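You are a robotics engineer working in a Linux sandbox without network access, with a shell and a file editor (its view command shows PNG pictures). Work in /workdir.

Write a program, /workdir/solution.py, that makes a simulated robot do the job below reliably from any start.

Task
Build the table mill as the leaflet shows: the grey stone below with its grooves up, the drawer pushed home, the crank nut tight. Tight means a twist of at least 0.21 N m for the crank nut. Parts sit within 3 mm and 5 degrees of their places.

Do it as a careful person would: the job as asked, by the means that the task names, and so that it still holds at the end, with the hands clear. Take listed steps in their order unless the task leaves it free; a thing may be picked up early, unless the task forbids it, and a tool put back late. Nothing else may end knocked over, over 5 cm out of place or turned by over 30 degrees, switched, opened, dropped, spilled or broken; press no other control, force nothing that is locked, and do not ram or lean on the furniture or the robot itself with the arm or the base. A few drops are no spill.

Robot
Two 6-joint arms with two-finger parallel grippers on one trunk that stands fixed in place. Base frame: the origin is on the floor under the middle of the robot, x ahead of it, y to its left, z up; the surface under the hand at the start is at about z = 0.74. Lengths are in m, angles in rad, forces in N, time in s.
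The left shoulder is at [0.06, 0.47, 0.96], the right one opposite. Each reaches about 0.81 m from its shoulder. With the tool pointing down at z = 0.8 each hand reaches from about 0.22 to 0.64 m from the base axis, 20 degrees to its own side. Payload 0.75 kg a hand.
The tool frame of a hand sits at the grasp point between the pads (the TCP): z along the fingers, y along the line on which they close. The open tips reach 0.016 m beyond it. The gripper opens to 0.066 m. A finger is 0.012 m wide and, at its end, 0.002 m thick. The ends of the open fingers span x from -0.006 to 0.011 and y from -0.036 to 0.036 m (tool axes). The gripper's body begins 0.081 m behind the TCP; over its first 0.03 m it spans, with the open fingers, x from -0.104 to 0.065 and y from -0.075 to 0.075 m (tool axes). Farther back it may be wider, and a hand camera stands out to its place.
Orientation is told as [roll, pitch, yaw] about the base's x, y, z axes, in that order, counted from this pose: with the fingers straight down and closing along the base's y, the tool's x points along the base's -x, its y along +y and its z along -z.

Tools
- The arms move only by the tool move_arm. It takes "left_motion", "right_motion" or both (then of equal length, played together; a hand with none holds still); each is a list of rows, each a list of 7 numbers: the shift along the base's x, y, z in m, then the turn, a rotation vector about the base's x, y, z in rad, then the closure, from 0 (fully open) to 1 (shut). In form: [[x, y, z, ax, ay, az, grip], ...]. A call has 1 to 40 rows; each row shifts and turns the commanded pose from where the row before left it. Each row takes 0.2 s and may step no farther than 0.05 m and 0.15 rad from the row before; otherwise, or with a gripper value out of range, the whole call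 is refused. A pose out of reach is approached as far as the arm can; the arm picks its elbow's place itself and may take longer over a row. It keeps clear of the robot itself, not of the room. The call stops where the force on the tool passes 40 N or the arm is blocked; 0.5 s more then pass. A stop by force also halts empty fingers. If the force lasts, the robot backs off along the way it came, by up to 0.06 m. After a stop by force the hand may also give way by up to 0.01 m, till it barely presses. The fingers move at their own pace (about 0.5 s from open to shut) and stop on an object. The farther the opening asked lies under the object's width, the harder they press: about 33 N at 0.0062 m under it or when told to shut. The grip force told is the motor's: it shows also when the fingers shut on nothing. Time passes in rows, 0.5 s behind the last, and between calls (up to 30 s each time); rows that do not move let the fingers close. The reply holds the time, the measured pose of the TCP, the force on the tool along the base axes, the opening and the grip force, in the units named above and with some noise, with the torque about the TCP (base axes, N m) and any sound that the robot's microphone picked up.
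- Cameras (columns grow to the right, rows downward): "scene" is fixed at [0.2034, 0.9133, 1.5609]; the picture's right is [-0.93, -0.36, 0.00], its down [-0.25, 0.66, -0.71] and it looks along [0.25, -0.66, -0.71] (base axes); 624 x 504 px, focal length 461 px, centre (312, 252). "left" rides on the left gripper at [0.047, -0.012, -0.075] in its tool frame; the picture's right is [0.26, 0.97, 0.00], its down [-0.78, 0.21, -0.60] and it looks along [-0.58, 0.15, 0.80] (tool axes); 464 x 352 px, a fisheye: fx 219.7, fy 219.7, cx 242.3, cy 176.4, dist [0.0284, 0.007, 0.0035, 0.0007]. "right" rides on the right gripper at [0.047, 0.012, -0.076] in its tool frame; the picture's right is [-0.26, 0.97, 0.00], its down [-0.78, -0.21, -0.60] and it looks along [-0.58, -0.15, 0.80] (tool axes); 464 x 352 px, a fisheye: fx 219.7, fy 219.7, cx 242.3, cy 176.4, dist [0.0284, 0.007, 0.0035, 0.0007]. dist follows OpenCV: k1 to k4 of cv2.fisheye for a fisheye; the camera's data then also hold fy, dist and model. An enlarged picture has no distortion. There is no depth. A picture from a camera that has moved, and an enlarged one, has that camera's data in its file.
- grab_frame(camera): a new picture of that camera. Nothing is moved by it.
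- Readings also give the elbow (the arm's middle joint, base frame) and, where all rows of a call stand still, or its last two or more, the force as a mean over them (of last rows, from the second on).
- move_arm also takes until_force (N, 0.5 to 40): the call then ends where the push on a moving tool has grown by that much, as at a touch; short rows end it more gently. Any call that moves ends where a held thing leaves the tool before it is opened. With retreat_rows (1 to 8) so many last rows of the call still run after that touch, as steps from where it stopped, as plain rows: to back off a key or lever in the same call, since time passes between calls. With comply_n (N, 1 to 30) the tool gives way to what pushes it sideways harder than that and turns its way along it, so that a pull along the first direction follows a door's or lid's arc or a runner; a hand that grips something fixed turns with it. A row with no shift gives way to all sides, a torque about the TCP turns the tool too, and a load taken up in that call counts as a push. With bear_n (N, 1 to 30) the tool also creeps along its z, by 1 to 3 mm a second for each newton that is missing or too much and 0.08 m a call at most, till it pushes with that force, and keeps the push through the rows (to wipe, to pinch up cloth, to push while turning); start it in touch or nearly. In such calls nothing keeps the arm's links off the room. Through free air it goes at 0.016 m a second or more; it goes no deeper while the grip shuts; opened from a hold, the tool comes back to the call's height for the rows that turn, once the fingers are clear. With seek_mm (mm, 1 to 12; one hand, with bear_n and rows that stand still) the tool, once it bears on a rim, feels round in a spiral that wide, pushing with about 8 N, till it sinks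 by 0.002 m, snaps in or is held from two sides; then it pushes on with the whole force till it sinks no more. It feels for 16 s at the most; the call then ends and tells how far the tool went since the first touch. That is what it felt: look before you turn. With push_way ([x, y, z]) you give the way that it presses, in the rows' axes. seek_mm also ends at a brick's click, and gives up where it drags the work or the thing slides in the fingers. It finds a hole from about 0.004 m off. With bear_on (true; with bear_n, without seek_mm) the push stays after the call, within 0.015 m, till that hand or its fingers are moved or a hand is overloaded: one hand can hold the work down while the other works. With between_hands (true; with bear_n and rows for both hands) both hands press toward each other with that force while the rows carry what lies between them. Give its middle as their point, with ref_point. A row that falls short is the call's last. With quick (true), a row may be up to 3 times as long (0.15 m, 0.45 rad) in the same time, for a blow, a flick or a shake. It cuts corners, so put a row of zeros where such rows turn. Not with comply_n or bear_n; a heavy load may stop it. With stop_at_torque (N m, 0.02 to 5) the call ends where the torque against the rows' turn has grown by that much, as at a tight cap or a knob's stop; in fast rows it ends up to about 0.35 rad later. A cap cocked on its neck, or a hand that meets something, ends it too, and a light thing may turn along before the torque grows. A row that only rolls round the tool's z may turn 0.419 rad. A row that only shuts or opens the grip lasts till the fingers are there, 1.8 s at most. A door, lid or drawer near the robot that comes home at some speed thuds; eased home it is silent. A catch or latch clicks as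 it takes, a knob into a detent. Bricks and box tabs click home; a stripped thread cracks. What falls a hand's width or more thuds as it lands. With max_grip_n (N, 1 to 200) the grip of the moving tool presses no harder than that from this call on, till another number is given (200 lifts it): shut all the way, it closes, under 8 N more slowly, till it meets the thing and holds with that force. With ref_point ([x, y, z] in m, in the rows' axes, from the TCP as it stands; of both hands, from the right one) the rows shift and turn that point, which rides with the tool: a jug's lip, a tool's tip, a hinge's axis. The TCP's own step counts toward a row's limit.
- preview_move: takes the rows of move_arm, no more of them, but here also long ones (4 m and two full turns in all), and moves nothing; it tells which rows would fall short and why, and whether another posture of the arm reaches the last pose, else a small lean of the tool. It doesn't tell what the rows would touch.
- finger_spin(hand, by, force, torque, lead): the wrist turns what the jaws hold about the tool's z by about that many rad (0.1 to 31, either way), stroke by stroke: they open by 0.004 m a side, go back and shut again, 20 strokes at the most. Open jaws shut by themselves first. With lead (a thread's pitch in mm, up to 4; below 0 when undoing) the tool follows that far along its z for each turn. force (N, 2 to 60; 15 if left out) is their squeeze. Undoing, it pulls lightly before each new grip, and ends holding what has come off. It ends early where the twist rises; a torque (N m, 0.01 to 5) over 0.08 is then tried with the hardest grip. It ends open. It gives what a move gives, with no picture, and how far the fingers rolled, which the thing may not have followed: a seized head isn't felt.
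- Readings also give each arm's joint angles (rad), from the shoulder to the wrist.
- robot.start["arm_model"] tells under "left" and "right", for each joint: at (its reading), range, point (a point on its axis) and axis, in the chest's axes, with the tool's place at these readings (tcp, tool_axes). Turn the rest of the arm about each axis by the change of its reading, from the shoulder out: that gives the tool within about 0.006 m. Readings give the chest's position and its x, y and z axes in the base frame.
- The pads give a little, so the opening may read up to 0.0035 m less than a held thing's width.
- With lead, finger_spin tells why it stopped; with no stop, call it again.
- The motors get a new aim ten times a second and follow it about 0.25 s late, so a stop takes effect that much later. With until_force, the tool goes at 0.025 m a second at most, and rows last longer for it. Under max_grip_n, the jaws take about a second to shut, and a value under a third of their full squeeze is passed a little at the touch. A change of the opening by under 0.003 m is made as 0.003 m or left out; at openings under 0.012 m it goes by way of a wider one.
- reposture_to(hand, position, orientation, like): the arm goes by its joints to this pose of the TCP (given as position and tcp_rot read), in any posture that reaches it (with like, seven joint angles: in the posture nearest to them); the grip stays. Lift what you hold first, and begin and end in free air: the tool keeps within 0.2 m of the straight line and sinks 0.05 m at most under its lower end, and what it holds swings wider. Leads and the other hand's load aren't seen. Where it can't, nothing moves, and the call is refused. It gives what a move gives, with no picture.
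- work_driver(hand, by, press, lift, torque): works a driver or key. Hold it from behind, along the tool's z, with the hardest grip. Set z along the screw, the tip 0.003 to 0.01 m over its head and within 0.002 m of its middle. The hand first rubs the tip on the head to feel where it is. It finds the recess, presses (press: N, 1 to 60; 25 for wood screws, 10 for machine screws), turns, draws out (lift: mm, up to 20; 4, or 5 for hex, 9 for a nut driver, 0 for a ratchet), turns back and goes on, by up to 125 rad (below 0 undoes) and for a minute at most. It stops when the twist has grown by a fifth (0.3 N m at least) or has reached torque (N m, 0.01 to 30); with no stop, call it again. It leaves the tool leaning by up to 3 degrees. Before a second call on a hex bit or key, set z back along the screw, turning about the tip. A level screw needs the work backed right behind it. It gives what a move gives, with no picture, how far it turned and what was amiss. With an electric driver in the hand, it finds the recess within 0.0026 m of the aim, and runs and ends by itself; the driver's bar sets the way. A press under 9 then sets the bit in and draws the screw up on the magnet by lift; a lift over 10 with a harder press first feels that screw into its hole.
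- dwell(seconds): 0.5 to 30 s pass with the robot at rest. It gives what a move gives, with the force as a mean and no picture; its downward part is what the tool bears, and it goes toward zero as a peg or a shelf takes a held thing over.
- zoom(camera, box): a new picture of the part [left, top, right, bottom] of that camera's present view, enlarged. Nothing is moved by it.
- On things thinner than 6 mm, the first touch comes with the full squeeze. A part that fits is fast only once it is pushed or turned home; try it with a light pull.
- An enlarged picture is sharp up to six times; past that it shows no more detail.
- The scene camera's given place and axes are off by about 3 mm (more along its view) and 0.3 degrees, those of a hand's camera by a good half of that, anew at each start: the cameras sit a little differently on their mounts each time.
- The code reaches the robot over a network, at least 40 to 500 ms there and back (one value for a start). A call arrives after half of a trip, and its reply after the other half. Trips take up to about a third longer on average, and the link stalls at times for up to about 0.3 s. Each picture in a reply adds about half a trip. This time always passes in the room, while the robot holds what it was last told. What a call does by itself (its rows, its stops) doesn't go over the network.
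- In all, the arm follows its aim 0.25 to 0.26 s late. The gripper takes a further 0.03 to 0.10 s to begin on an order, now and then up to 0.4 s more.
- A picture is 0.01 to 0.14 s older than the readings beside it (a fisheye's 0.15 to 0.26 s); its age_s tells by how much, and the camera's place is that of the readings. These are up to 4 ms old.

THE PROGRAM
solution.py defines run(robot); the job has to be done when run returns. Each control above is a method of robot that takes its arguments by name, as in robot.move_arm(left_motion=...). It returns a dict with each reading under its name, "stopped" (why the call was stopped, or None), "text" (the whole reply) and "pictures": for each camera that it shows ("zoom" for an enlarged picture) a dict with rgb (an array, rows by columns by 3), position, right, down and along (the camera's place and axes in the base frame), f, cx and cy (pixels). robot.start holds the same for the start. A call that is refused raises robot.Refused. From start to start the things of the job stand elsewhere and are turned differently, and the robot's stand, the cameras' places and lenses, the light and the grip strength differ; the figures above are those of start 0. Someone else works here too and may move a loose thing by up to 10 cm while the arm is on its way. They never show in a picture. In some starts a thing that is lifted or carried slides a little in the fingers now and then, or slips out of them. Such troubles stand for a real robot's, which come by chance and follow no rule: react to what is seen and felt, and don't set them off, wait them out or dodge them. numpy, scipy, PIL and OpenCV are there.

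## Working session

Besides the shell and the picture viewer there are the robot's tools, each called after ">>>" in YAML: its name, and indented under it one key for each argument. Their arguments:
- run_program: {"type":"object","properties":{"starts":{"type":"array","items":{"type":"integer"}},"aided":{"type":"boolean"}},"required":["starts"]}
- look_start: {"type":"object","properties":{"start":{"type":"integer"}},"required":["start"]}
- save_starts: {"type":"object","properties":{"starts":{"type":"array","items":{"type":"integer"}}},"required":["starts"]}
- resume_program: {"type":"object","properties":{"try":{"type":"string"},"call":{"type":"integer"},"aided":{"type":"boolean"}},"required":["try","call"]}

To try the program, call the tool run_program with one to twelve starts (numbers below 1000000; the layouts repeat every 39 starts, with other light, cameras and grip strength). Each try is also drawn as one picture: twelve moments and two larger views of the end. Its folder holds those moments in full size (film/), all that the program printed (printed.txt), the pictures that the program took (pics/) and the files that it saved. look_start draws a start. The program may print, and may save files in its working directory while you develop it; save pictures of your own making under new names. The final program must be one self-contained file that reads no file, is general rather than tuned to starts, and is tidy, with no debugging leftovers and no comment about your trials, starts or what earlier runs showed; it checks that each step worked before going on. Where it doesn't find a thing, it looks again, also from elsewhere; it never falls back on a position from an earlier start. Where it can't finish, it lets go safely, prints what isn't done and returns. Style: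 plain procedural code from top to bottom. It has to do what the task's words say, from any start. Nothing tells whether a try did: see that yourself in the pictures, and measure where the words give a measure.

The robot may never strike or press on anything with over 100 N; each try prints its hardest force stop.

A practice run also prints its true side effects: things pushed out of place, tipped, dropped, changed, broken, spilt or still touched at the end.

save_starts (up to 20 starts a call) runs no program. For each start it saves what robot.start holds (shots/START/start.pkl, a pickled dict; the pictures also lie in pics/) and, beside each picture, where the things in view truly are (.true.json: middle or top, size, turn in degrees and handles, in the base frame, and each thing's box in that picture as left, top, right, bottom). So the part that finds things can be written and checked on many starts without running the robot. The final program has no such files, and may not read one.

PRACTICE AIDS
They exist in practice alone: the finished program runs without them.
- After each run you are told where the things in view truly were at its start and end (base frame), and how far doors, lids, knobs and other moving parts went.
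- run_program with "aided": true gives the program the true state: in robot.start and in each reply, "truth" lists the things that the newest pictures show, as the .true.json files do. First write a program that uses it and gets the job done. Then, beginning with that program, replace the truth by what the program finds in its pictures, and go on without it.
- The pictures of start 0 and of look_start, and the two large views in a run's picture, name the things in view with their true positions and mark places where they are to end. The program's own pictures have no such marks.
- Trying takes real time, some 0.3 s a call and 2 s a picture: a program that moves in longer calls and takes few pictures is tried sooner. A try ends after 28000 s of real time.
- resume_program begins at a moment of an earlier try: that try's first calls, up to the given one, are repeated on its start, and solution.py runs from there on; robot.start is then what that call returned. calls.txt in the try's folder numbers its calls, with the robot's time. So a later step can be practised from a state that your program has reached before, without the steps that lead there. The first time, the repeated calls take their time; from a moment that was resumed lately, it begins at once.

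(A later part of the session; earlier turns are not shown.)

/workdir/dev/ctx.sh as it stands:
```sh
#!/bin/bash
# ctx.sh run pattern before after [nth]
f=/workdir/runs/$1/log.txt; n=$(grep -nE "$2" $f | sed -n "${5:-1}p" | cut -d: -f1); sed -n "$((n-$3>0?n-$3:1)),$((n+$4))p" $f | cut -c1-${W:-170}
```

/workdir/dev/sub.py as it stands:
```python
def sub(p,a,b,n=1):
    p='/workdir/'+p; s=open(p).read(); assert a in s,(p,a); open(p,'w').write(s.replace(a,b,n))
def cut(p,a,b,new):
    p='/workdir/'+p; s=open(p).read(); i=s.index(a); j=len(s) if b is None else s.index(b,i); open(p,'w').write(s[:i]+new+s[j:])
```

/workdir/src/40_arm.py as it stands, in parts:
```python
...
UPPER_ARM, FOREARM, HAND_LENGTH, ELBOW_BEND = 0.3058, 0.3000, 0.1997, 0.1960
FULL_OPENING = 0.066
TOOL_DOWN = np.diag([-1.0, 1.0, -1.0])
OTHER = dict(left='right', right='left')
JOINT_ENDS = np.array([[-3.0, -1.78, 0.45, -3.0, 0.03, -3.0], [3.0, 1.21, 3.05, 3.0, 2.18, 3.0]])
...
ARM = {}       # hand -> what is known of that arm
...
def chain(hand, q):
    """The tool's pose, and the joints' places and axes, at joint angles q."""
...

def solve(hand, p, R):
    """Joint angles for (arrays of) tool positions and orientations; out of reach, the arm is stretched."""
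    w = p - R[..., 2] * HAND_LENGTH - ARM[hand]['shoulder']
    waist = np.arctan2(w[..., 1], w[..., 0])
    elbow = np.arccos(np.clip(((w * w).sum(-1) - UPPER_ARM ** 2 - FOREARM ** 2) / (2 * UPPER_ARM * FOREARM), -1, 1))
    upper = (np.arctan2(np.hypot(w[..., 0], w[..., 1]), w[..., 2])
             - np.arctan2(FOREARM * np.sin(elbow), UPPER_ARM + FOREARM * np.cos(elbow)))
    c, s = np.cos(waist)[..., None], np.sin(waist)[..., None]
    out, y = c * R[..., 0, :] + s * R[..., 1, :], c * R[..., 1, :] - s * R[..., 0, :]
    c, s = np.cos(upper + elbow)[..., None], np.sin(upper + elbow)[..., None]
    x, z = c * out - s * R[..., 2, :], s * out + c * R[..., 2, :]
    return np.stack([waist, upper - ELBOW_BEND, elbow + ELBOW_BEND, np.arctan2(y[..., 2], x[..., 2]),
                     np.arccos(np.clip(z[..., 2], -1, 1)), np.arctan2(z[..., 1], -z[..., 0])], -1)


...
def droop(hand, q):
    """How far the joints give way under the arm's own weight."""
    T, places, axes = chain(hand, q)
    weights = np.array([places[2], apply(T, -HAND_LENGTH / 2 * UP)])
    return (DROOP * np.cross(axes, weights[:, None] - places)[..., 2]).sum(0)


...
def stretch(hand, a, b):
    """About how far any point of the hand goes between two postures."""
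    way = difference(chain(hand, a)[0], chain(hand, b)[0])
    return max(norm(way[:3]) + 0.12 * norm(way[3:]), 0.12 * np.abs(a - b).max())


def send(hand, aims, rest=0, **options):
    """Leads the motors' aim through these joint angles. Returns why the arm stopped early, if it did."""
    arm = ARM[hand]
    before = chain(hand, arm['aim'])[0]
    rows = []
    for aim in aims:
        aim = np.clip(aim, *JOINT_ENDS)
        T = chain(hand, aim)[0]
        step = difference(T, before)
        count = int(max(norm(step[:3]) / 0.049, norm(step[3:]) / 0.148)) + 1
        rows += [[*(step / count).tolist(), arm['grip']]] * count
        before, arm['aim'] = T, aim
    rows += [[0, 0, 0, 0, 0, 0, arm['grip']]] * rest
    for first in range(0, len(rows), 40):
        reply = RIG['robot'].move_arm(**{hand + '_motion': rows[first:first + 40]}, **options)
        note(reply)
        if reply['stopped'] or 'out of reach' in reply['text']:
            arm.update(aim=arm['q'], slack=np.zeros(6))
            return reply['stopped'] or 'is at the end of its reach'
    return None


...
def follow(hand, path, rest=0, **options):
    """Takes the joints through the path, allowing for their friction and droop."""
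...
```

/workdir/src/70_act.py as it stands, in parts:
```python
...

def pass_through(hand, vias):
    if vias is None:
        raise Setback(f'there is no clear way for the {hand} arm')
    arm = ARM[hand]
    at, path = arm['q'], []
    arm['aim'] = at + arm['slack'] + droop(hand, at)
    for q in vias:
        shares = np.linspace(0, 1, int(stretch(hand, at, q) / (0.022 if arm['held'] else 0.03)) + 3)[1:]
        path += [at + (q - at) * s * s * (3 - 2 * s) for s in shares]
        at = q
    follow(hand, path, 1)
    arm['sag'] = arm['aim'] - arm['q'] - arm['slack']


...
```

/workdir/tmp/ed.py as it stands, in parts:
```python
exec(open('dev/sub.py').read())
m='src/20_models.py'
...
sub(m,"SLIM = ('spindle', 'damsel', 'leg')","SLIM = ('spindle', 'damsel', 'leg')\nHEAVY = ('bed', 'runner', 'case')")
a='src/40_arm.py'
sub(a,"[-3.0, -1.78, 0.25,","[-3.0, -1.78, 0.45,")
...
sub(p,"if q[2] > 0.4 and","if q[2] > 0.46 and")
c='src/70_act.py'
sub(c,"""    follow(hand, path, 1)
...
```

```bash
cd /workdir && grep -n "^left bed" runs/040_start50/joints.txt | awk '{printf "%s q %.2f %.2f %.2f %.2f %.2f %.2f aim %.2f %.2f %.2f %.2f %.2f %.2f F %.0f %.0f %.0f w %.1f\n",$1,$3,$4,$5,$6,$7,$8,$9,$10,$11,$12,$13,$14,$21,$22,$23,$27*1000}' | sed -n 22,62p; grep "REPLY stopped" runs/040_start50/log.txt | cut -c1-130;  grep "end of its reach\|out of reach" runs/040_start50/log.txt | cut -c1-330
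```

```text
156:left q -0.45 0.74 1.49 -0.67 0.63 1.28 aim -0.45 0.72 1.48 -0.67 0.64 1.28 F 1 1 -8 w 38.8
157:left q -0.45 0.73 1.48 -0.64 0.66 1.24 aim -0.45 0.70 1.46 -0.64 0.66 1.24 F 1 1 -9 w 38.4
158:left q -0.45 0.72 1.45 -0.61 0.69 1.20 aim -0.46 0.69 1.44 -0.61 0.69 1.20 F 1 -1 -10 w 38.4
159:left q -0.45 0.70 1.45 -0.59 0.71 1.18 aim -0.45 0.66 1.44 -0.60 0.71 1.19 F 2 1 -11 w 38.4
160:left q -0.46 0.68 1.44 -0.58 0.73 1.16 aim -0.45 0.64 1.44 -0.59 0.73 1.17 F 2 -0 -10 w 38.4
161:left q -0.45 0.67 1.45 -0.58 0.73 1.16 aim -0.45 0.64 1.44 -0.58 0.73 1.17 F 3 -1 -10 w 38.4
162:left q -0.74 0.99 0.66 -0.18 0.93 0.31 aim -0.74 0.96 0.69 -0.21 0.91 0.33 F -15 14 -5 w 38.4
164:left q -0.75 1.05 0.54 -0.14 1.05 0.28 aim -0.75 1.00 0.60 -0.16 1.00 0.29 F -6 6 -3 w 36.9
165:left q -0.76 1.06 0.58 -0.13 1.01 0.28 aim -0.76 1.00 0.64 -0.16 0.97 0.30 F 16 -14 -2 w 36.9
166:left q -0.76 1.05 0.52 -0.13 1.07 0.27 aim -0.76 1.00 0.59 -0.15 1.02 0.29 F -14 14 -5 w 36.5
167:left q -0.76 1.04 0.63 -0.13 1.04 0.28 aim -0.76 1.04 0.63 -0.13 1.04 0.28 F -0 0 1 w 36.1
168:left q -0.76 1.04 0.59 -0.13 1.09 0.27 aim -0.76 1.04 0.58 -0.13 1.09 0.27 F -15 15 -4 w 36.1
169:left q -0.76 1.06 0.51 -0.12 1.15 0.26 aim -0.76 1.05 0.50 -0.12 1.14 0.26 F -13 14 -4 w 36.1
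170:left q -0.76 1.07 0.46 -0.12 1.18 0.25 aim -0.76 1.06 0.48 -0.12 1.17 0.25 F -13 13 -4 w 36.1
179:left q -0.76 1.07 0.54 -0.12 1.15 0.25 aim -0.76 1.07 0.54 -0.12 1.15 0.25 F -13 12 2 w 36.1
180:left q -0.76 1.09 0.49 -0.12 1.21 0.24 aim -0.76 1.08 0.49 -0.12 1.20 0.24 F -7 8 -3 w 36.1
181:left q -0.77 1.11 0.44 -0.11 1.27 0.23 aim -0.76 1.12 0.45 -0.12 1.28 0.23 F -3 4 4 w 35.7
182:left q -0.77 1.14 0.42 -0.12 1.39 0.24 aim -0.75 1.21 0.45 -0.12 1.43 0.23 F 11 -13 27 w 36.5
183:left q -0.76 1.14 0.43 -0.12 1.51 0.22 aim -0.75 1.21 0.45 -0.11 1.55 0.21 F -6 4 22 w 37.2
184:left q -0.76 1.14 0.44 -0.12 1.51 0.22 aim -0.76 1.14 0.44 -0.12 1.51 0.22 F -12 12 -1 w 37.2
185:left q -0.76 1.13 0.45 -0.12 1.55 0.22 aim -0.76 1.14 0.45 -0.12 1.56 0.21 F 4 -3 5 w 37.2
186:left q -0.76 1.14 0.43 -0.11 1.67 0.21 aim -0.77 1.21 0.45 -0.12 1.71 0.19 F -6 6 19 w 37.2
187:left q -0.76 1.14 0.45 -0.12 1.59 0.19 aim -0.77 1.18 0.45 -0.13 1.59 0.20 F 3 -3 18 w 37.2
188:left q -0.76 1.14 0.45 -0.12 1.57 0.21 aim -0.77 1.18 0.45 -0.13 1.54 0.23 F -6 8 19 w 36.9
189:left q -0.76 1.13 0.46 -0.12 1.56 0.21 aim -0.77 1.16 0.45 -0.13 1.57 0.22 F -9 9 11 w 36.9
190:left q -0.76 1.14 0.44 -0.12 1.58 0.23 aim -0.76 1.17 0.45 -0.13 1.61 0.22 F 11 -10 10 w 36.9
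191:left q -0.76 1.15 0.42 -0.13 1.73 0.21 aim -0.77 1.21 0.45 -0.13 1.76 0.20 F 4 -5 20 w 36.9
192:left q -0.76 1.14 0.44 -0.13 1.68 0.19 aim -0.77 1.18 0.45 -0.12 1.66 0.19 F -6 6 19 w 36.9
193:left q -0.76 1.13 0.45 -0.11 1.63 0.21 aim -0.76 1.18 0.45 -0.12 1.61 0.22 F -1 -0 22 w 36.9
194:left q -0.76 1.13 0.46 -0.11 1.63 0.21 aim -0.76 1.16 0.45 -0.12 1.62 0.21 F -6 7 12 w 36.9
195:left q -0.76 1.13 0.46 -0.11 1.63 0.21 aim -0.76 1.17 0.45 -0.12 1.67 0.21 F 11 -11 8 w 36.9
196:left q -0.76 1.15 0.42 -0.12 1.69 0.21 aim -0.76 1.18 0.45 -0.12 1.70 0.20 F 8 -8 12 w 36.9
197:left q -0.76 1.14 0.44 -0.12 1.81 0.19 aim -0.77 1.21 0.45 -0.12 1.85 0.18 F 13 -12 21 w 36.9
198:left q -0.77 1.14 0.44 -0.12 1.76 0.18 aim -0.77 1.19 0.45 -0.12 1.74 0.19 F -11 10 20 w 36.9
199:left q -0.77 1.14 0.44 -0.11 1.68 0.20 aim -0.76 1.18 0.45 -0.12 1.67 0.21 F 2 -2 19 w 36.9
200:left q -0.76 1.15 0.41 -0.11 1.77 0.20 aim -0.76 1.21 0.45 -0.12 1.79 0.19 F 13 -10 21 w 36.9
201:left q -0.76 1.14 0.44 -0.12 1.72 0.18 aim -0.76 1.17 0.45 -0.12 1.71 0.19 F 4 -4 15 w 36.9
202:left q -0.76 1.12 0.46 -0.12 1.71 0.18 aim -0.76 1.16 0.45 -0.12 1.74 0.18 F -1 0 5 w 36.9
203:left q -0.76 1.14 0.43 -0.12 1.78 0.18 aim -0.76 1.16 0.45 -0.12 1.78 0.17 F -14 15 5 w 36.9
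204:left q -0.76 1.13 0.45 -0.13 1.90 0.16 aim -0.76 1.21 0.45 -0.13 1.93 0.15 F 10 -8 24 w 36.9
205:left q -0.77 1.14 0.44 -0.12 1.86 0.16 aim -0.77 1.21 0.45 -0.12 1.83 0.17 F -14 14 29 w 36.9
[224 370 84]   REPLY stopped in row 4 (left hand): the held thing left the tool; the commanded pose is now the measured one ['stop
[271 444 101]   REPLY stopped in row 4 (left hand): the force on the tool passed its limit at 40 N (the readings are from after th
[306 536 147]   REPLY stopped in row 3 (left hand): the force on the tool passed its limit at 40 N (the readings are from after th
[311 544 148]  REPLY stopped in row 6 (left hand): the force on the tool passed its limit at 40 N (the readings are from after the
[374 687 193]   REPLY stopped in row 4 (left hand): the force on the tool passed its limit at 40 N (the readings are from after th
[376 690 193]  REPLY stopped in row 4 (left hand): the force on the tool passed its limit at 40 N (the readings are from after the
[1359 2053 476]   REPLY stopped in row 6 (right hand): the force on the tool passed its limit at 41 N (the readings are from after
[1081 1681 411]   REPLY None ['left hand out of reach, approached as far as the arm can: row 1 (row 1: the arm is stretched; short by 0.01 m and 0.0 rad)']
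[1081 1681 411]   ! Setback the left arm is at the end of its reach
[1081 1681 411]  ! Setback the left arm is at the end of its reach
[1081 1681 411] PRINT Trying anew: the left arm is at the end of its reach.
```

```bash
cd /workdir && W=200 dev/ctx.sh 040_start50 'limit at 41' 14 12 | grep -v "calibrate"; awk '$1=="right"' runs/040_start50/joints.txt | grep -n "" | awk '{printf "%s %s q %.2f %.2f %.2f %.2f %.2f %.2f aim %.2f %.2f %.2f %.2f %.2f %.2f F %.0f %.0f %.0f w %.1f\n",$1,$2,$3,$4,$5,$6,$7,$8,$9,$10,$11,$12,$13,$14,$21,$22,$23,$27*1000}' > tmp/j.txt; n=$(awk '$4==$11 && $5==$12 && $6==$13 && $7==$14 && $8==$15 && $9==$16{print NR}' tmp/j.txt | tail -1); sed -n "$((n-8)),$((n+2))p" tmp/j.txt;  W=200 dev/ctx.sh 040_start50 'something is in the way' 8 1 | grep -v calib; grep -c Setback runs/040_start50/log.txt; grep PRINT runs/040_start50/log.txt | cut -c1-120
```

```text
[1346 2030 469]   slide (3) right left 0.5 [-0.1 0.5 0.6 14.9 -29.2 4.3] [14.5 11.1 -1.7]
[1348 2033 469]   slide (2) right left -1.4 [-0.6 -0.2 -1.8 17.2 -25 6.9] [14.3 9.2 -0.6]
[1350 2033 469]   measure leg1 True score 0.66 r:0.74/137 l:0.57/124 moved [-0.3 -0.5 -0.1 -5.1 8.3 -1.3]
[1350 2033 469]   OFF leg1 [-0.6 -1 -0.1 1.1 1.9] yaw -0.2 free
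[1351 2033 469]  check_base 0.68/700 [0 -0.1 -0.7]
[1352 2033 469] > mount leg2
[1354 2033 469]  all_in_place (2) True
[1354 2033 474]  plan_fetching (0) leg2 7.4 right tilt 15 camz -0.26 w 16.4 at [0.1 -0.6 57.4]
[1354 2033 474]  > take leg2 0.045
[1356 2050 475]   travel (2) right [-18.3 0.5 -32.2 51.4 84.8 -15.7]
[1358 2050 476]   measure leg2 True score 0.65 r:0.59/134 s:0.68/180 moved [6.2 -4.3 0.3 68.5 102.5 0]
[1359 2053 476]   REPLY stopped in row 6 (right hand): the force on the tool passed its limit at 41 N (the readings are from after the stop); the commanded pose is now the measured one ['stopped in ro
[1360 2054 476]   set_opening (1) right 30.4 -> 30.0
[1362 2056 476]   slide (2) right left 0.6 [-0.1 -0.6 0.7 13.9 -18 5.4] [0.1 0 -5.1]
[1364 2059 476]   slide (2) right left -0.9 [-0.3 0.4 -1 15.9 -17.3 10.8] [1.2 -0.5 -4.7]
[1364 2059 476]   ! Setback the right arm stopped in row 6 (right hand): the force on the tool passed its limit at 41 N (the readings are from after the stop)
[1364 2059 476]  ! Setback the right arm stopped in row 6 (right hand): the force on the tool passed its limit at 41 N (the readings are from after the stop)
[1364 2059 476] PRINT Trying anew: the right arm stopped in row 6 (right hand): the force on the tool passed its limit at 41 N (the readings are from after the stop).
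[1364 2059 476] > take_stock
[1365 2065 476]  travel (1) left [18.4 3.2 -25.9 -73.1 -83.1 137.2]
[1366 2070 476]  travel (1) right [-2 -1.7 -0.1 -22.5 5.7 4.3]
[1367 2070 476]  check_base 0.68/700 [0 0.1 0.8]
[1377 2070 477]  measure leg2 True score 0.82 s:0.84/103 s:0.83/107 s:0.79/90 moved [2.3 -3.8 0 64.9 46.2 -76]
[1377 2070 477]  measure leg3 True score 0.76 s:0.73/88 s:0.75/93 s:0.81/96 moved [0 0 -0.1 -0.2 0.4 0]
160:right None q 0.62 0.90 0.88 -0.07 0.57 0.23 aim 0.64 0.95 0.83 -0.12 0.59 0.27 F -4 -3 3 w 27.4
161:right None q 0.62 0.90 0.85 -0.07 0.63 0.23 aim 0.64 0.93 0.78 -0.11 0.65 0.27 F -6 -4 -2 w 27.4
162:right None q 0.62 0.90 0.85 -0.06 0.63 0.22 aim 0.64 0.90 0.81 -0.11 0.65 0.26 F 15 12 -2 w 27.4
163:right None q 0.62 0.88 0.87 -0.06 0.63 0.22 aim 0.64 0.88 0.83 -0.11 0.65 0.26 F 14 11 -2 w 27.4
164:right None q 0.63 0.83 0.89 -0.07 0.65 0.23 aim 0.65 0.83 0.86 -0.12 0.67 0.27 F 16 10 -2 w 27.4
165:right None q 0.63 0.79 0.92 -0.07 0.66 0.23 aim 0.65 0.80 0.89 -0.12 0.67 0.27 F 14 9 -1 w 27.4
166:right None q 0.45 0.21 1.96 -0.36 1.01 2.05 aim 0.44 0.28 1.98 -0.32 0.97 2.06 F 1 1 22 w 30.0
167:right None q 0.39 0.21 1.94 -0.26 1.01 1.95 aim 0.39 0.21 1.94 -0.26 1.01 1.95 F 3 0 0 w 30.0
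168:right None q 0.39 0.21 1.94 -0.26 1.01 1.95 aim 0.39 0.21 1.94 -0.26 1.01 1.95 F 3 0 1 w 30.0
169:right None q 0.40 0.21 1.93 -0.26 1.05 1.95 aim 0.40 0.19 1.92 -0.25 1.05 1.94 F -0 -1 -5 w 30.0
170:right None q 0.40 0.20 1.91 -0.25 1.08 1.94 aim 0.40 0.19 1.90 -0.25 1.08 1.94 F 0 0 -5 w 30.0
[861 1393 362]   travel (1) left [-1 -0.2 7.1 -23.7 -42 -19]
[865 1402 366]   measure case True score 0.52 l:0.30/230 r:0.59/300 s:0.61/300 moved [-0.3 0.3 -2.7 22.6 -84 -13.8]
[865 1402 366]   OFF case [1 3.2 83.2 59.5 -18.4] yaw 0.3 left
[869 1410 366]   settle (4) left [1.2 -0.4 7.3 -3.8 3.4 -10]
[874 1417 366]   slide (5) left left 20.3 [-0.3 0.4 -20.3 9 22.1 -8.4] [-3.8 3.5 -0.4]
[879 1424 366]   slide (5) left left -1.9 [-1.8 0.6 -1.9 7.4 -2.2 -8.8] [-11.9 13.7 -5.2]
[879 1424 366]   ! Setback something is in the way of the case
[879 1424 366]  ! Setback something is in the way of the case
27
[224 370 84] PRINT Trying anew: the left arm stopped in row 4 (left hand): the held thing left the tool.
[271 444 101] PRINT Trying anew: the left arm stopped in row 4 (left hand): the force on the tool passed its limit at 40
[306 536 147] PRINT Trying anew: the left arm stopped in row 3 (left hand): the force on the tool passed its limit at 40
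[311 544 148] PRINT Trying anew: the left arm stopped in row 6 (left hand): the force on the tool passed its limit at 40
[374 687 193] PRINT Trying anew: the left arm stopped in row 4 (left hand): the force on the tool passed its limit at 40
[376 690 193] PRINT Trying anew: the left arm stopped in row 4 (left hand): the force on the tool passed its limit at 40
[448 881 276] PRINT Trying anew: the bed had to be laid down again.
[879 1424 366] PRINT Trying anew: something is in the way of the case.
[913 1468 374] PRINT Trying anew: something is in the way of the case.
[946 1510 381] PRINT Trying anew: something is in the way of the case.
[978 1551 389] PRINT Trying anew: something is in the way of the case.
[1013 1597 397] PRINT Trying anew: something is in the way of the case.
[1047 1640 404] PRINT Trying anew: something is in the way of the case.
[1081 1681 411] PRINT Trying anew: the left arm is at the end of its reach.
[1364 2059 476] PRINT Trying anew: the right arm stopped in row 6 (right hand): the force on the tool passed its limit a
[2293 3397 634] PRINT The mill is built and its nut is tight.
```

```bash
cd /workdir && export OMP_NUM_THREADS=1 OPENBLAS_NUM_THREADS=1 && python3 - <<'E'
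exec(open('dev/sub.py').read())
cut('src/40_arm.py',"def solve(hand, p, R):","    upper = (np",'''def solve(hand, p, R, least_bend=0.0):
    """Joint angles for (arrays of) tool positions and orientations; out of reach, the arm is stretched that far."""
    w = p - R[..., 2] * HAND_LENGTH - ARM[hand]['shoulder']
    waist = np.arctan2(w[..., 1], w[..., 0])
    cosine = ((w * w).sum(-1) - UPPER_ARM ** 2 - FOREARM ** 2) / (2 * UPPER_ARM * FOREARM)
    elbow = np.arccos(np.clip(cosine, -1, np.cos(least_bend)))
''')
sub('src/40_arm.py',"""        aim = np.clip(aim, *JOINT_ENDS)
""","""        T = chain(hand, aim)[0]
        aim = np.clip(solve(hand, T[:3, 3], T[:3, :3], LEAST_BEND) if aim[2] < 0.5 else aim, *JOINT_ENDS)
""")
sub('src/40_arm.py',"FULL_OPENING = 0.066\n","LEAST_BEND = 0.27\nFULL_OPENING = 0.066\n")
cut('src/70_act.py',"    at, path = arm['q'], []\n","    arm['sag']","""    path = [arm['q']]
    arm['aim'] = arm['q'] + arm['slack'] + droop(hand, arm['q'])
    for a, b in zip(path + vias, vias):
        for share in np.linspace(0, 1, int(stretch(hand, a, b) / (0.022 if arm['held'] else 0.03)) + 3)[1:]:
            q = a + (b - a) * share * share * (3 - 2 * share)
            path += list(np.linspace(path[-1], q, 2 + (q[2] < 0.9) + (q[2] < 0.7))[1:])
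    follow(hand, path[1:], 1)
""")
sub('src/70_act.py',"def pass_through(hand, vias):\n",'''def pass_through(hand, vias):
    """Goes from posture to posture, slowly where the arm is nearly stretched."""
''')
E
for r in 040_start58 037_start31 037_start0; do echo == $r; grep -E "OFF (leg.|frame|hopper).*free|> take leg|PRINT" runs/$r/log.txt | cut -c1-110 | head -24; done
```

```text
== 040_start58
[514 770 219]  > take leg1 0.045
[571 843 228]   OFF leg1 [0.2 -0.3 0.2 0.3 -1.7] yaw 0.3 free
[575 843 229]  > take leg2 0.045
[629 911 237]   OFF leg2 [-0.6 0.1 0.2 4.2 -1.3] yaw -0.4 free
[633 911 243]  > take leg3 0.045
[707 1000 267]  > take leg3 0.045
[764 1066 272]   OFF leg3 [-0.5 0 0.2 2.4 2.7] yaw -0.3 free
[768 1066 272]  > take leg4 0.045
[822 1138 288]   OFF leg4 [-0.6 -0.4 0.3 0.4 1.5] yaw 0.6 free
[919 1251 307]   OFF frame [0.2 0 0.4 -3.1 -1.3] yaw -0.2 free
[1005 1351 330]   OFF hopper [1.4 0.5 0.6 0.8 -0.4] yaw -0.2 free
[1073 1461 351] OFF hopper [1.3 0.5 0.6 0.8 -0.4] yaw -0.2 free
[1075 1461 351] PRINT Trying anew: the hopper is not to be found.
[1083 1488 364]  OFF frame [0.2 0.1 0.4 -3.1 -1.3] yaw -0.2 free
[1131 1627 443] PRINT Trying anew: the left hand missed the frame.
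[1152 1663 446]  OFF leg2 [0.7 1.5 1.2 57.9 -104.1] yaw -0.7 free
[1161 1663 446]  OFF leg2 [0.8 1.5 0.9 61.9 -103.5] yaw 0.3 free
[1163 1663 454]  > take leg2 0.045
[1166 1678 456]   OFF leg2 [0.8 1.5 0.9 61.9 -103.5] yaw 0.3 free
[1167 1678 457]   OFF leg2 [0.6 1 -0.1 38.5 -13.7] yaw -2.1 free
[1172 1686 458]   OFF leg2 [0.1 1 0.3 9.3 4.6] yaw -2.4 free
[1235 1764 482]   OFF leg2 [0.6 -0.8 -0.8 -6.9 -0.8] yaw -0.0 free
[1259 1800 487] PRINT Trying anew: the left hand missed the frame.
[1288 1886 532] PRINT Trying anew: there is no clear way for the left arm.
== 037_start31
[48 115 36] PRINT Trying anew: the drawer has moved.
[309 472 113] PRINT Trying anew: the spindle is not where it should be.
[350 578 153] PRINT Trying anew: the spindle is not where it should be.
[729 1043 241]  > take leg1 0.045
[805 1138 247]   OFF leg1 [0.6 0.7 0.3 -1.4 -1.1] yaw 0.6 free
[808 1138 247]  > take leg2 0.045
[886 1231 258]   OFF leg2 [0.1 -2 0 15.1 -1.7] yaw 0.1 free
[886 1231 258] PRINT Trying anew: the leg is not where it should be.
[902 1259 269]  > take leg2 0.045
[983 1360 287]   OFF leg2 [-2.2 -1.1 0.3 -5.3 20.7] yaw -0.5 free
[986 1360 291]  > take leg3 0.045
[993 1381 294] PRINT Trying anew: the leg has moved.
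[1009 1397 301]  > take leg3 0.045
[1069 1468 309]  > take leg3 0.045
[1128 1541 317]   OFF leg3 [-0.2 0.1 0 3.2 -0.6] yaw 0.1 free
[1131 1541 318]  > take leg4 0.045
[1187 1620 331]   OFF leg4 [-0.2 0.4 0.3 -0.6 1.6] yaw 0.5 free
[1271 1742 348]   OFF frame [-0.3 0.6 0.2 -3 0] yaw -0.3 free
[1355 1857 364]   OFF hopper [-1.1 -0.2 0.4 -3.1 -0.2] yaw -0.2 free
[1466 2017 388] PRINT Trying anew: the left arm stopped in row 3 (left hand): the force on the tool passed its
[1531 2086 396] PRINT Trying anew: the left arm stopped in row 3 (left hand): the force on the tool passed its
[1599 2154 401] PRINT Trying anew: the left arm stopped in row 3 (left hand): the force on the tool passed its
[1741 2325 420] PRINT Trying anew: the left arm stopped in row 4 (left hand): the force on the tool passed its
[1777 2362 423] PRINT Trying anew: the left arm stopped in row 2 (left hand): the force on the tool passed its
== 037_start0
[481 703 137]  > take leg1 0.045
[534 780 141]   OFF leg1 [0.5 0.4 0.3 -0.8 -1] yaw -0.7 free
[537 780 141]  > take leg2 0.045
[595 858 148]   OFF leg2 [-2.3 2.1 0.3 -8.4 0.2] yaw 0.5 free
[596 858 149]  > take leg2 0.045
[599 868 150]   OFF leg2 [-0.4 0.5 0.3 1.1 1.9] yaw -1.6 free
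[603 874 150]   OFF leg2 [0.2 0.2 -0.1 -1.8 2.1] yaw -1.6 free
[647 919 152]   OFF leg2 [0.4 1.2 0.2 0.8 2.2] yaw -0.2 free
[650 919 157]  > take leg3 0.045
[726 1019 175]  > take leg3 0.045
[780 1092 180]   OFF leg3 [0.3 0.5 0.5 -0.9 -2.5] yaw 0.5 free
[783 1092 181]  > take leg4 0.045
[841 1180 190]   OFF leg4 [0.1 0.9 0.6 0.2 3.7] yaw -0.3 free
[921 1294 209]   OFF frame [0.1 0.4 0.5 -1.3 -6.8] yaw -0.1 free
[999 1405 222]   OFF hopper [0.6 0.5 0.6 -1.1 -1.3] yaw -0.4 free
[1021 1447 229] PRINT Trying anew: the left arm is at the end of its reach.
[1410 2094 263] PRINT The mill is built and its nut is tight.
```

```bash
cd /workdir && ls && wc -l src/*.py && cat build.sh && export OMP_NUM_THREADS=1 OPENBLAS_NUM_THREADS=1 && ./build.sh && awk 'length>120 {print FILENAME": "FNR}' src/*.py
```

```text
build.sh
dev
pics
runs
shots
solution.py
src
start0
tmp
   177 src/10_geom.py
   136 src/20_models.py
   211 src/30_vision.py
   273 src/40_arm.py
   176 src/50_look.py
   233 src/55_find.py
   471 src/60_plan.py
   254 src/70_act.py
   153 src/75_finish.py
   272 src/80_job.py
  2356 total
#!/bin/bash
# ./build.sh [extra files]  -> dev build;  ./build.sh final -> final build
cd /workdir
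if [ "$1" = final ]; then cat src/*.py > solution.py; else (echo "import os; os.environ['OMP_NUM_THREADS']=os.environ['OPENBLAS_NUM_THREADS']='1'"; cat src/*.py dev/hooks.py "$@") > solution.py; fi
python3 -c "import ast;ast.parse(open('/workdir/solution.py').read())"
src/55_find.py: 102
src/55_find.py: 138
src/60_plan.py: 248
src/60_plan.py: 452
src/70_act.py: 59
src/70_act.py: 194
```

```bash
cd /workdir && cat src/70_act.py
```

```text
# ---------------------------------------------------------------- taking and setting down

TIPS = np.array([2.5, 0, 10]) * MM      # between the fingertips, in the tool's frame
SHUT = 1.2 * MM                         # fingers that read less hold nothing
HOVER = 1.0 * MM                        # how far over its seat a part is let go


def choose_home(hand):
    """A folded posture in which the arm hides little of the table from the scene camera."""
    side = 1 if hand == 'left' else -1
    waists = np.array([-1.4, 1.1, 1.5, 1.9])
    homes = [pose(ARM[hand]['shoulder'], rot_z(side * waist)) @ pose([0.3, 0, 0.17], TOOL_DOWN) for waist in waists]
    spots = np.concatenate([grid([0.47, y], 0.21, 0.03) for y in (-0.2, 0.1, 0.4)])
    hides = [hidden(RIG['scene']['T'][:3, 3], spots, posed_bodies(hand, [T], FULL_OPENING)).mean() for T in homes]
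    ARM[hand]['home'] = cheapest(20 * np.array(hides) + 0.1 * waists, lambda k: (0, homes[k]), 1)[1]


def go_home(hand):
    travel(hand, ARM[hand]['home'])


def travel(hand, T):
    """Takes the tool to T through free air."""
    vias, other = plan_way(hand, joints_for(hand, T)), OTHER[hand]
    if vias is None and not ARM[other]['held'] and norm(miss(other, ARM[other]['home'])[:3]) > 0.05:
        pass_through(other, plan_way(other, joints_for(other, ARM[other]['home'])))
        vias = plan_way(hand, joints_for(hand, T))
    pass_through(hand, vias)


def pass_through(hand, vias):
    """Goes from posture to posture, slowly where the arm is nearly stretched."""
    if vias is None:
        raise Setback(f'there is no clear way for the {hand} arm')
    arm = ARM[hand]
    path = [arm['q']]
    arm['aim'] = arm['q'] + arm['slack'] + droop(hand, arm['q'])
    for a, b in zip(path + vias, vias):
        for share in np.linspace(0, 1, int(stretch(hand, a, b) / (0.022 if arm['held'] else 0.03)) + 3)[1:]:
            q = a + (b - a) * share * share * (3 - 2 * share)
            path += list(np.linspace(path[-1], q, 2 + (q[2] < 0.9) + (q[2] < 0.7))[1:])
    follow(hand, path[1:], 1)
    arm['sag'] = arm['aim'] - arm['q'] - arm['slack']


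def make_room(hand, busy):
    """Gets the idle hand out of the way of the busy bodies."""
    if gap(arm_bodies(hand), busy, 0.045) < 0.045:
        go_home(hand)


def sees(hand, points, busy, sight):
    """Whether the hand's camera has a good view of the points from where it is, and from across that sight."""
    T = lens_of(hand)['T']
    look = points.mean(0) - T[:3, 3]
    covered = hidden(T[:3, 3], points, fixed_bodies() + busy + hand_bodies(tool_pose(hand), FULL_OPENING, False))
    return unit(look) @ T[:3, 2] > 0.85 and norm(look) < 0.42 and abs(unit(look) @ sight) < 0.75 and covered.mean() < 0.3


def stand_by(hand, busy, points, sight):
    """Takes the idle hand, if it can, to where it sees the points and is clear of the busy bodies."""
    if not sees(hand, points, busy, sight):
        T = plan_lookout(hand, points, busy + arm_bodies(OTHER[hand]), sight)
        vias = None if T is None else plan_way(hand, joints_for(hand, T))
        if vias:
            ARM[hand]['grip'] = 0.0
            pass_through(hand, vias)


def check_hold(hand, cameras=(), scale=1.0):
    """Sees how the part sits in the hand. It can shift between the fingers, and swivel about their closing line."""
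    name, T = ARM[hand]['held'], tool_pose(hand)
    if ARM[hand]['width'] < SHUT:
        raise Setback(f'the {kind(name)} has slipped out of the {hand} hand')
    tips = apply(T, TIPS)
    prior = np.kron(np.eye(2), T[:3, :3]) @ spread_of([2 * MM, 1 * MM, 2 * MM], [0.025, 0.05, 0.03])
    swivels = [twist(np.r_[0, 0, 0, angle * T[:3, 1]], tips) for angle in (-1.2, -0.8, -0.4, 0.4, 0.8, 1.2)]
    if not measure(name, views(name, hand, cameras), scale * prior, tips, motions=swivels):
        raise Setback(f'the {kind(name)} is not to be made out in the {hand} hand')


def has_moved(T, before):
    way = difference(T, before)
    return norm(way[:3]) > 0.01 or norm(way[3:]) > 0.2


def reach_round(name, taking, prior):
    """Brings the open hand from nearby round the part, guided by its camera."""
    hand, away, planned = taking['hand'], taking['away'], PLACE[name]
    for cameras, share in ((['scene'], 0.4), ([], 0)):
        confirm(name, hand, cameras, prior * (1 if cameras else 0.5))
        if has_moved(PLACE[name], planned):
            raise Setback(f'the {kind(name)} has moved')
        T = PLACE[name] @ taking['G']
        if share:
            settle(hand, shifted(T, 0.9 * away), 3 * MM, TIPS, 3, 0.016)
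            left = slide(hand, shifted(T, share * away), 0.015, point=TIPS)
        else:
            settle(hand, shifted(T, 0.35 * away), 1.8 * MM, TIPS, 3, 0.035)
            left = slide(hand, T, 0.007, point=TIPS, askew=0.05)
        if left > 3.5 * MM:
            raise Setback(f'the {hand} hand met something on its way to the {kind(name)}')
    settle(hand, T, 1.2 * MM, TIPS, 3, 0.05)


def back_away(hand, opening, away):
    """Opens the fingers and draws them clear."""
    T = tool_pose(hand)
    set_opening(hand, opening)
    slide(hand, shifted(T, 0.3 * away), 0.007, point=TIPS, askew=0.06)
    slide(hand, shifted(T, away), 0.018, point=TIPS, askew=0.06)


def close_on(name, taking, prior):
    """Takes hold of the part, from the mat or from the other hand."""
    hand, arm, giver = taking['hand'], ARM[taking['hand']], holder(name)
    arm['grip'] = float(max(0, 1 - taking['opening'] / FULL_OPENING))
    near = shifted(PLACE[name] @ taking['G'], taking['away'])
    travel(hand, near)
    try:
        reach_round(name, taking, prior)
        in_hand = inv(tool_pose(hand)) @ PLACE[name]
        set_opening(hand, 0)
        if abs(arm['width'] - taking['width'] + 1.5 * MM) > 4 * MM or arm['width'] < SHUT:
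            raise Setback(f'the {hand} hand missed the {kind(name)}')
    except Setback:
        gone_in = norm(miss(hand, near)[:3]) / norm(taking['away'])
        back_away(hand, taking['opening'], taking['away'] * np.clip(gone_in, 0.2, 1))
        raise
    in_hand[1, 3] = inv(taking['G'])[1, 3]
    if giver:
        ARM[giver]['held'] = None
    arm.update(held=name, in_hand=in_hand)
    carry_along(hand)


def lift(hand, height):
    point = ARM[hand]['in_hand'][:3, 3] if ARM[hand]['held'] else TIPS
    return slide(hand, shifted(tool_pose(hand), height * UP), 0.012, 20, point, 0.06)


def take(name, taking, rise):
    hand, T = taking['hand'], PLACE[name] @ taking['G']
    make_room(OTHER[hand], posed_bodies(hand, [T, shifted(T, taking['away'])], taking['opening']))
    close_on(name, taking, lying_prior(name, PLACE[name]))
    lift(hand, rise)
    if name not in HEAVY:
        check_hold(hand, ['scene'])


def hand_over(giver, plan):
    name, taker, planned = ARM[giver]['held'], OTHER[giver], ARM[giver]['in_hand']
    part = MESH[kind(name)], plan['tool'] @ planned
    make_room(taker, posed_bodies(giver, [plan['tool']], FULL_OPENING) + [part])
    travel(giver, plan['tool'])
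    settle(giver, plan['tool'], 4 * MM, tries=2, askew=0.04)
    check_hold(giver, ['scene'])
    if not has_moved(ARM[giver]['in_hand'], planned):
        close_on(name, plan['taking'], spread_of(2.5 * MM, 0.025))
        relax(giver)
        back_away(giver, plan['opening'], plan['away'])
        check_hold(taker, [giver])


def set_down(hand, plan, clear, entry, aside=0):
    """Lowers the held part onto its seat. From clear upward it is free of everything; at entry its fit begins, so
    far aside of the seat. Leaves it in the hand if it has slid there so that the plan no longer holds."""
    arm, name, seat, planned = ARM[hand], ARM[hand]['held'], plan['seat'], ARM[hand]['in_hand']
    m, cameras, (span, askew) = MESH[kind(name)], [OTHER[hand], 'scene'], FITS[kind(name)]
    last, drop = (-1.5 * MM, 0.9 * MM) if kind(name) in SLIM else (HOVER, 3.2 * MM)

    def tool_at(height, shift=0):
        return within_reach(hand, shifted(seat, height * UP + shift) @ inv(arm['in_hand']), foot())

    def foot():
        return arm['in_hand'][:3, 3]

    def height():
        """Of the fit's highest point over the seat."""
        return (PLACE[name] - seat)[2, 3] + span * MM * lean(inv(seat) @ PLACE[name])

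    def enter(lead, bias):
        settle(hand, tool_at(entry + 9 * MM, lead), 2 * MM, foot(), 4, min(askew, 0.025))
        slide(hand, tool_at(entry + 3 * MM, lead), 0.004, point=foot(), askew=1.25 * askew)
        settle(hand, tool_at(entry + 2 * MM, lead), 1.0 * MM, foot(), 4, 1.25 * askew)
        slide(hand, tool_at(max(entry - 10 * MM, HOVER), bias), 0.005, 5, foot(), 0.08)
        check_hold(hand, cameras)
        return height() < max(entry - 5 * MM, 3.2 * MM)

    def at_rest(leeway, lowered):
        off = difference(PLACE[name], seat)
        return max(norm(off[:2]) / (1.1 * MM), height() / max(drop, lowered * 0.8 * MM), norm(off[3:]) / askew) < 1 + leeway

    def come_to_rest(leeway):
        for tries in range(4):
            if at_rest(tries * leeway, tries):
                return True
            if (PLACE[name] - seat)[2, 3] > 3 * MM:
                slide(hand, tool_at(HOVER), 0.005, 5, foot(), 1.5 * askew)
            settle(hand, tool_at(last), 0.9 * MM, foot(), 1, 0.75 * askew)
            reached = np.clip((PLACE[name] - seat)[2, 3], last, HOVER)
            settle(hand, tool_at(reached), 0.9 * MM, foot(), 2, 0.75 * askew)
            check_hold(hand, cameras, 0.5)
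        return at_rest(4 * leeway, 3)

    busy = posed_bodies(hand, [tool_at(0), tool_at(clear + 0.03), shifted(tool_at(0), plan['away'])], plan['opening'])
    make_room(OTHER[hand], busy)
    travel(hand, tool_at(clear + 0.03))
    stand_by(OTHER[hand], busy, apply(shifted(seat, entry * UP), dots(m, 0.012)),
             unit(apply(seat, m['centre']) - apply(tool_at(0), arm['mount'][:3, 3])))
    check_hold(hand, cameras)
    if has_moved(arm['in_hand'], planned):
        return
    settle(hand, tool_at(clear + 0.022), 2.5 * MM, foot(), 4, 0.014)
    if slide(hand, tool_at(entry + 12 * MM), 0.01, 10, foot()) > 8 * MM:
        lift(hand, clear - entry + 0.02)
        raise Setback(f'something is in the way of the {kind(name)}')
    bias = np.zeros(3)
    for attempt in range(7):
        check_hold(hand, cameras, 0.5)
        if has_moved(arm['in_hand'], planned):
            lift(hand, clear - entry + 0.02)
            return
        lead = aside + bias + rot_z(2.4 * attempt)[:, 0] * (attempt > 2) * 1.3 * MM
        if not enter(lead, bias):
            off = (PLACE[name] - seat)[:3, 3] - aside
            bias = np.clip(0.7 * bias - 0.5 * off * [1, 1, 0], -1.5 * MM, 1.5 * MM)
        elif come_to_rest((0.07 if kind(name) in SLIM else 0.25) * (1 + attempt)):
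            break
        relax(hand)
        slide(hand, tool_at(entry + 14 * MM, aside), 0.008, 10, foot())
    else:
        raise Setback(f'the {kind(name)} does not go onto its seat')
    relax(hand, np.eye(6)[0])
    arm['held'] = None
    PLACE[name][2, 3] = seat[2, 3]
    back_away(hand, plan['opening'], plan['away'])
    confirm(name, hand, cameras, spread_of(2 * MM, 0.025))


def put_away(hand):
    """Lowers what the hand holds onto a free spot of the mat, however it lies in the fingers, and lets go."""
    arm, name = ARM[hand], ARM[hand]['held']
    plan = plan_laying(hand, name, hold_of(hand))[1]
    if plan is None:
        raise Setback(f'there is no place to put the {kind(name)} down')
    T = plan['seat'] @ inv(arm['in_hand'])
    travel(hand, shifted(T, 0.06 * UP))
    slide(hand, shifted(T, -0.02 * UP), 0.006, 3, TIPS)
    relax(hand)
    arm['held'] = None
    back_away(hand, plan['opening'], plan['away'])
```

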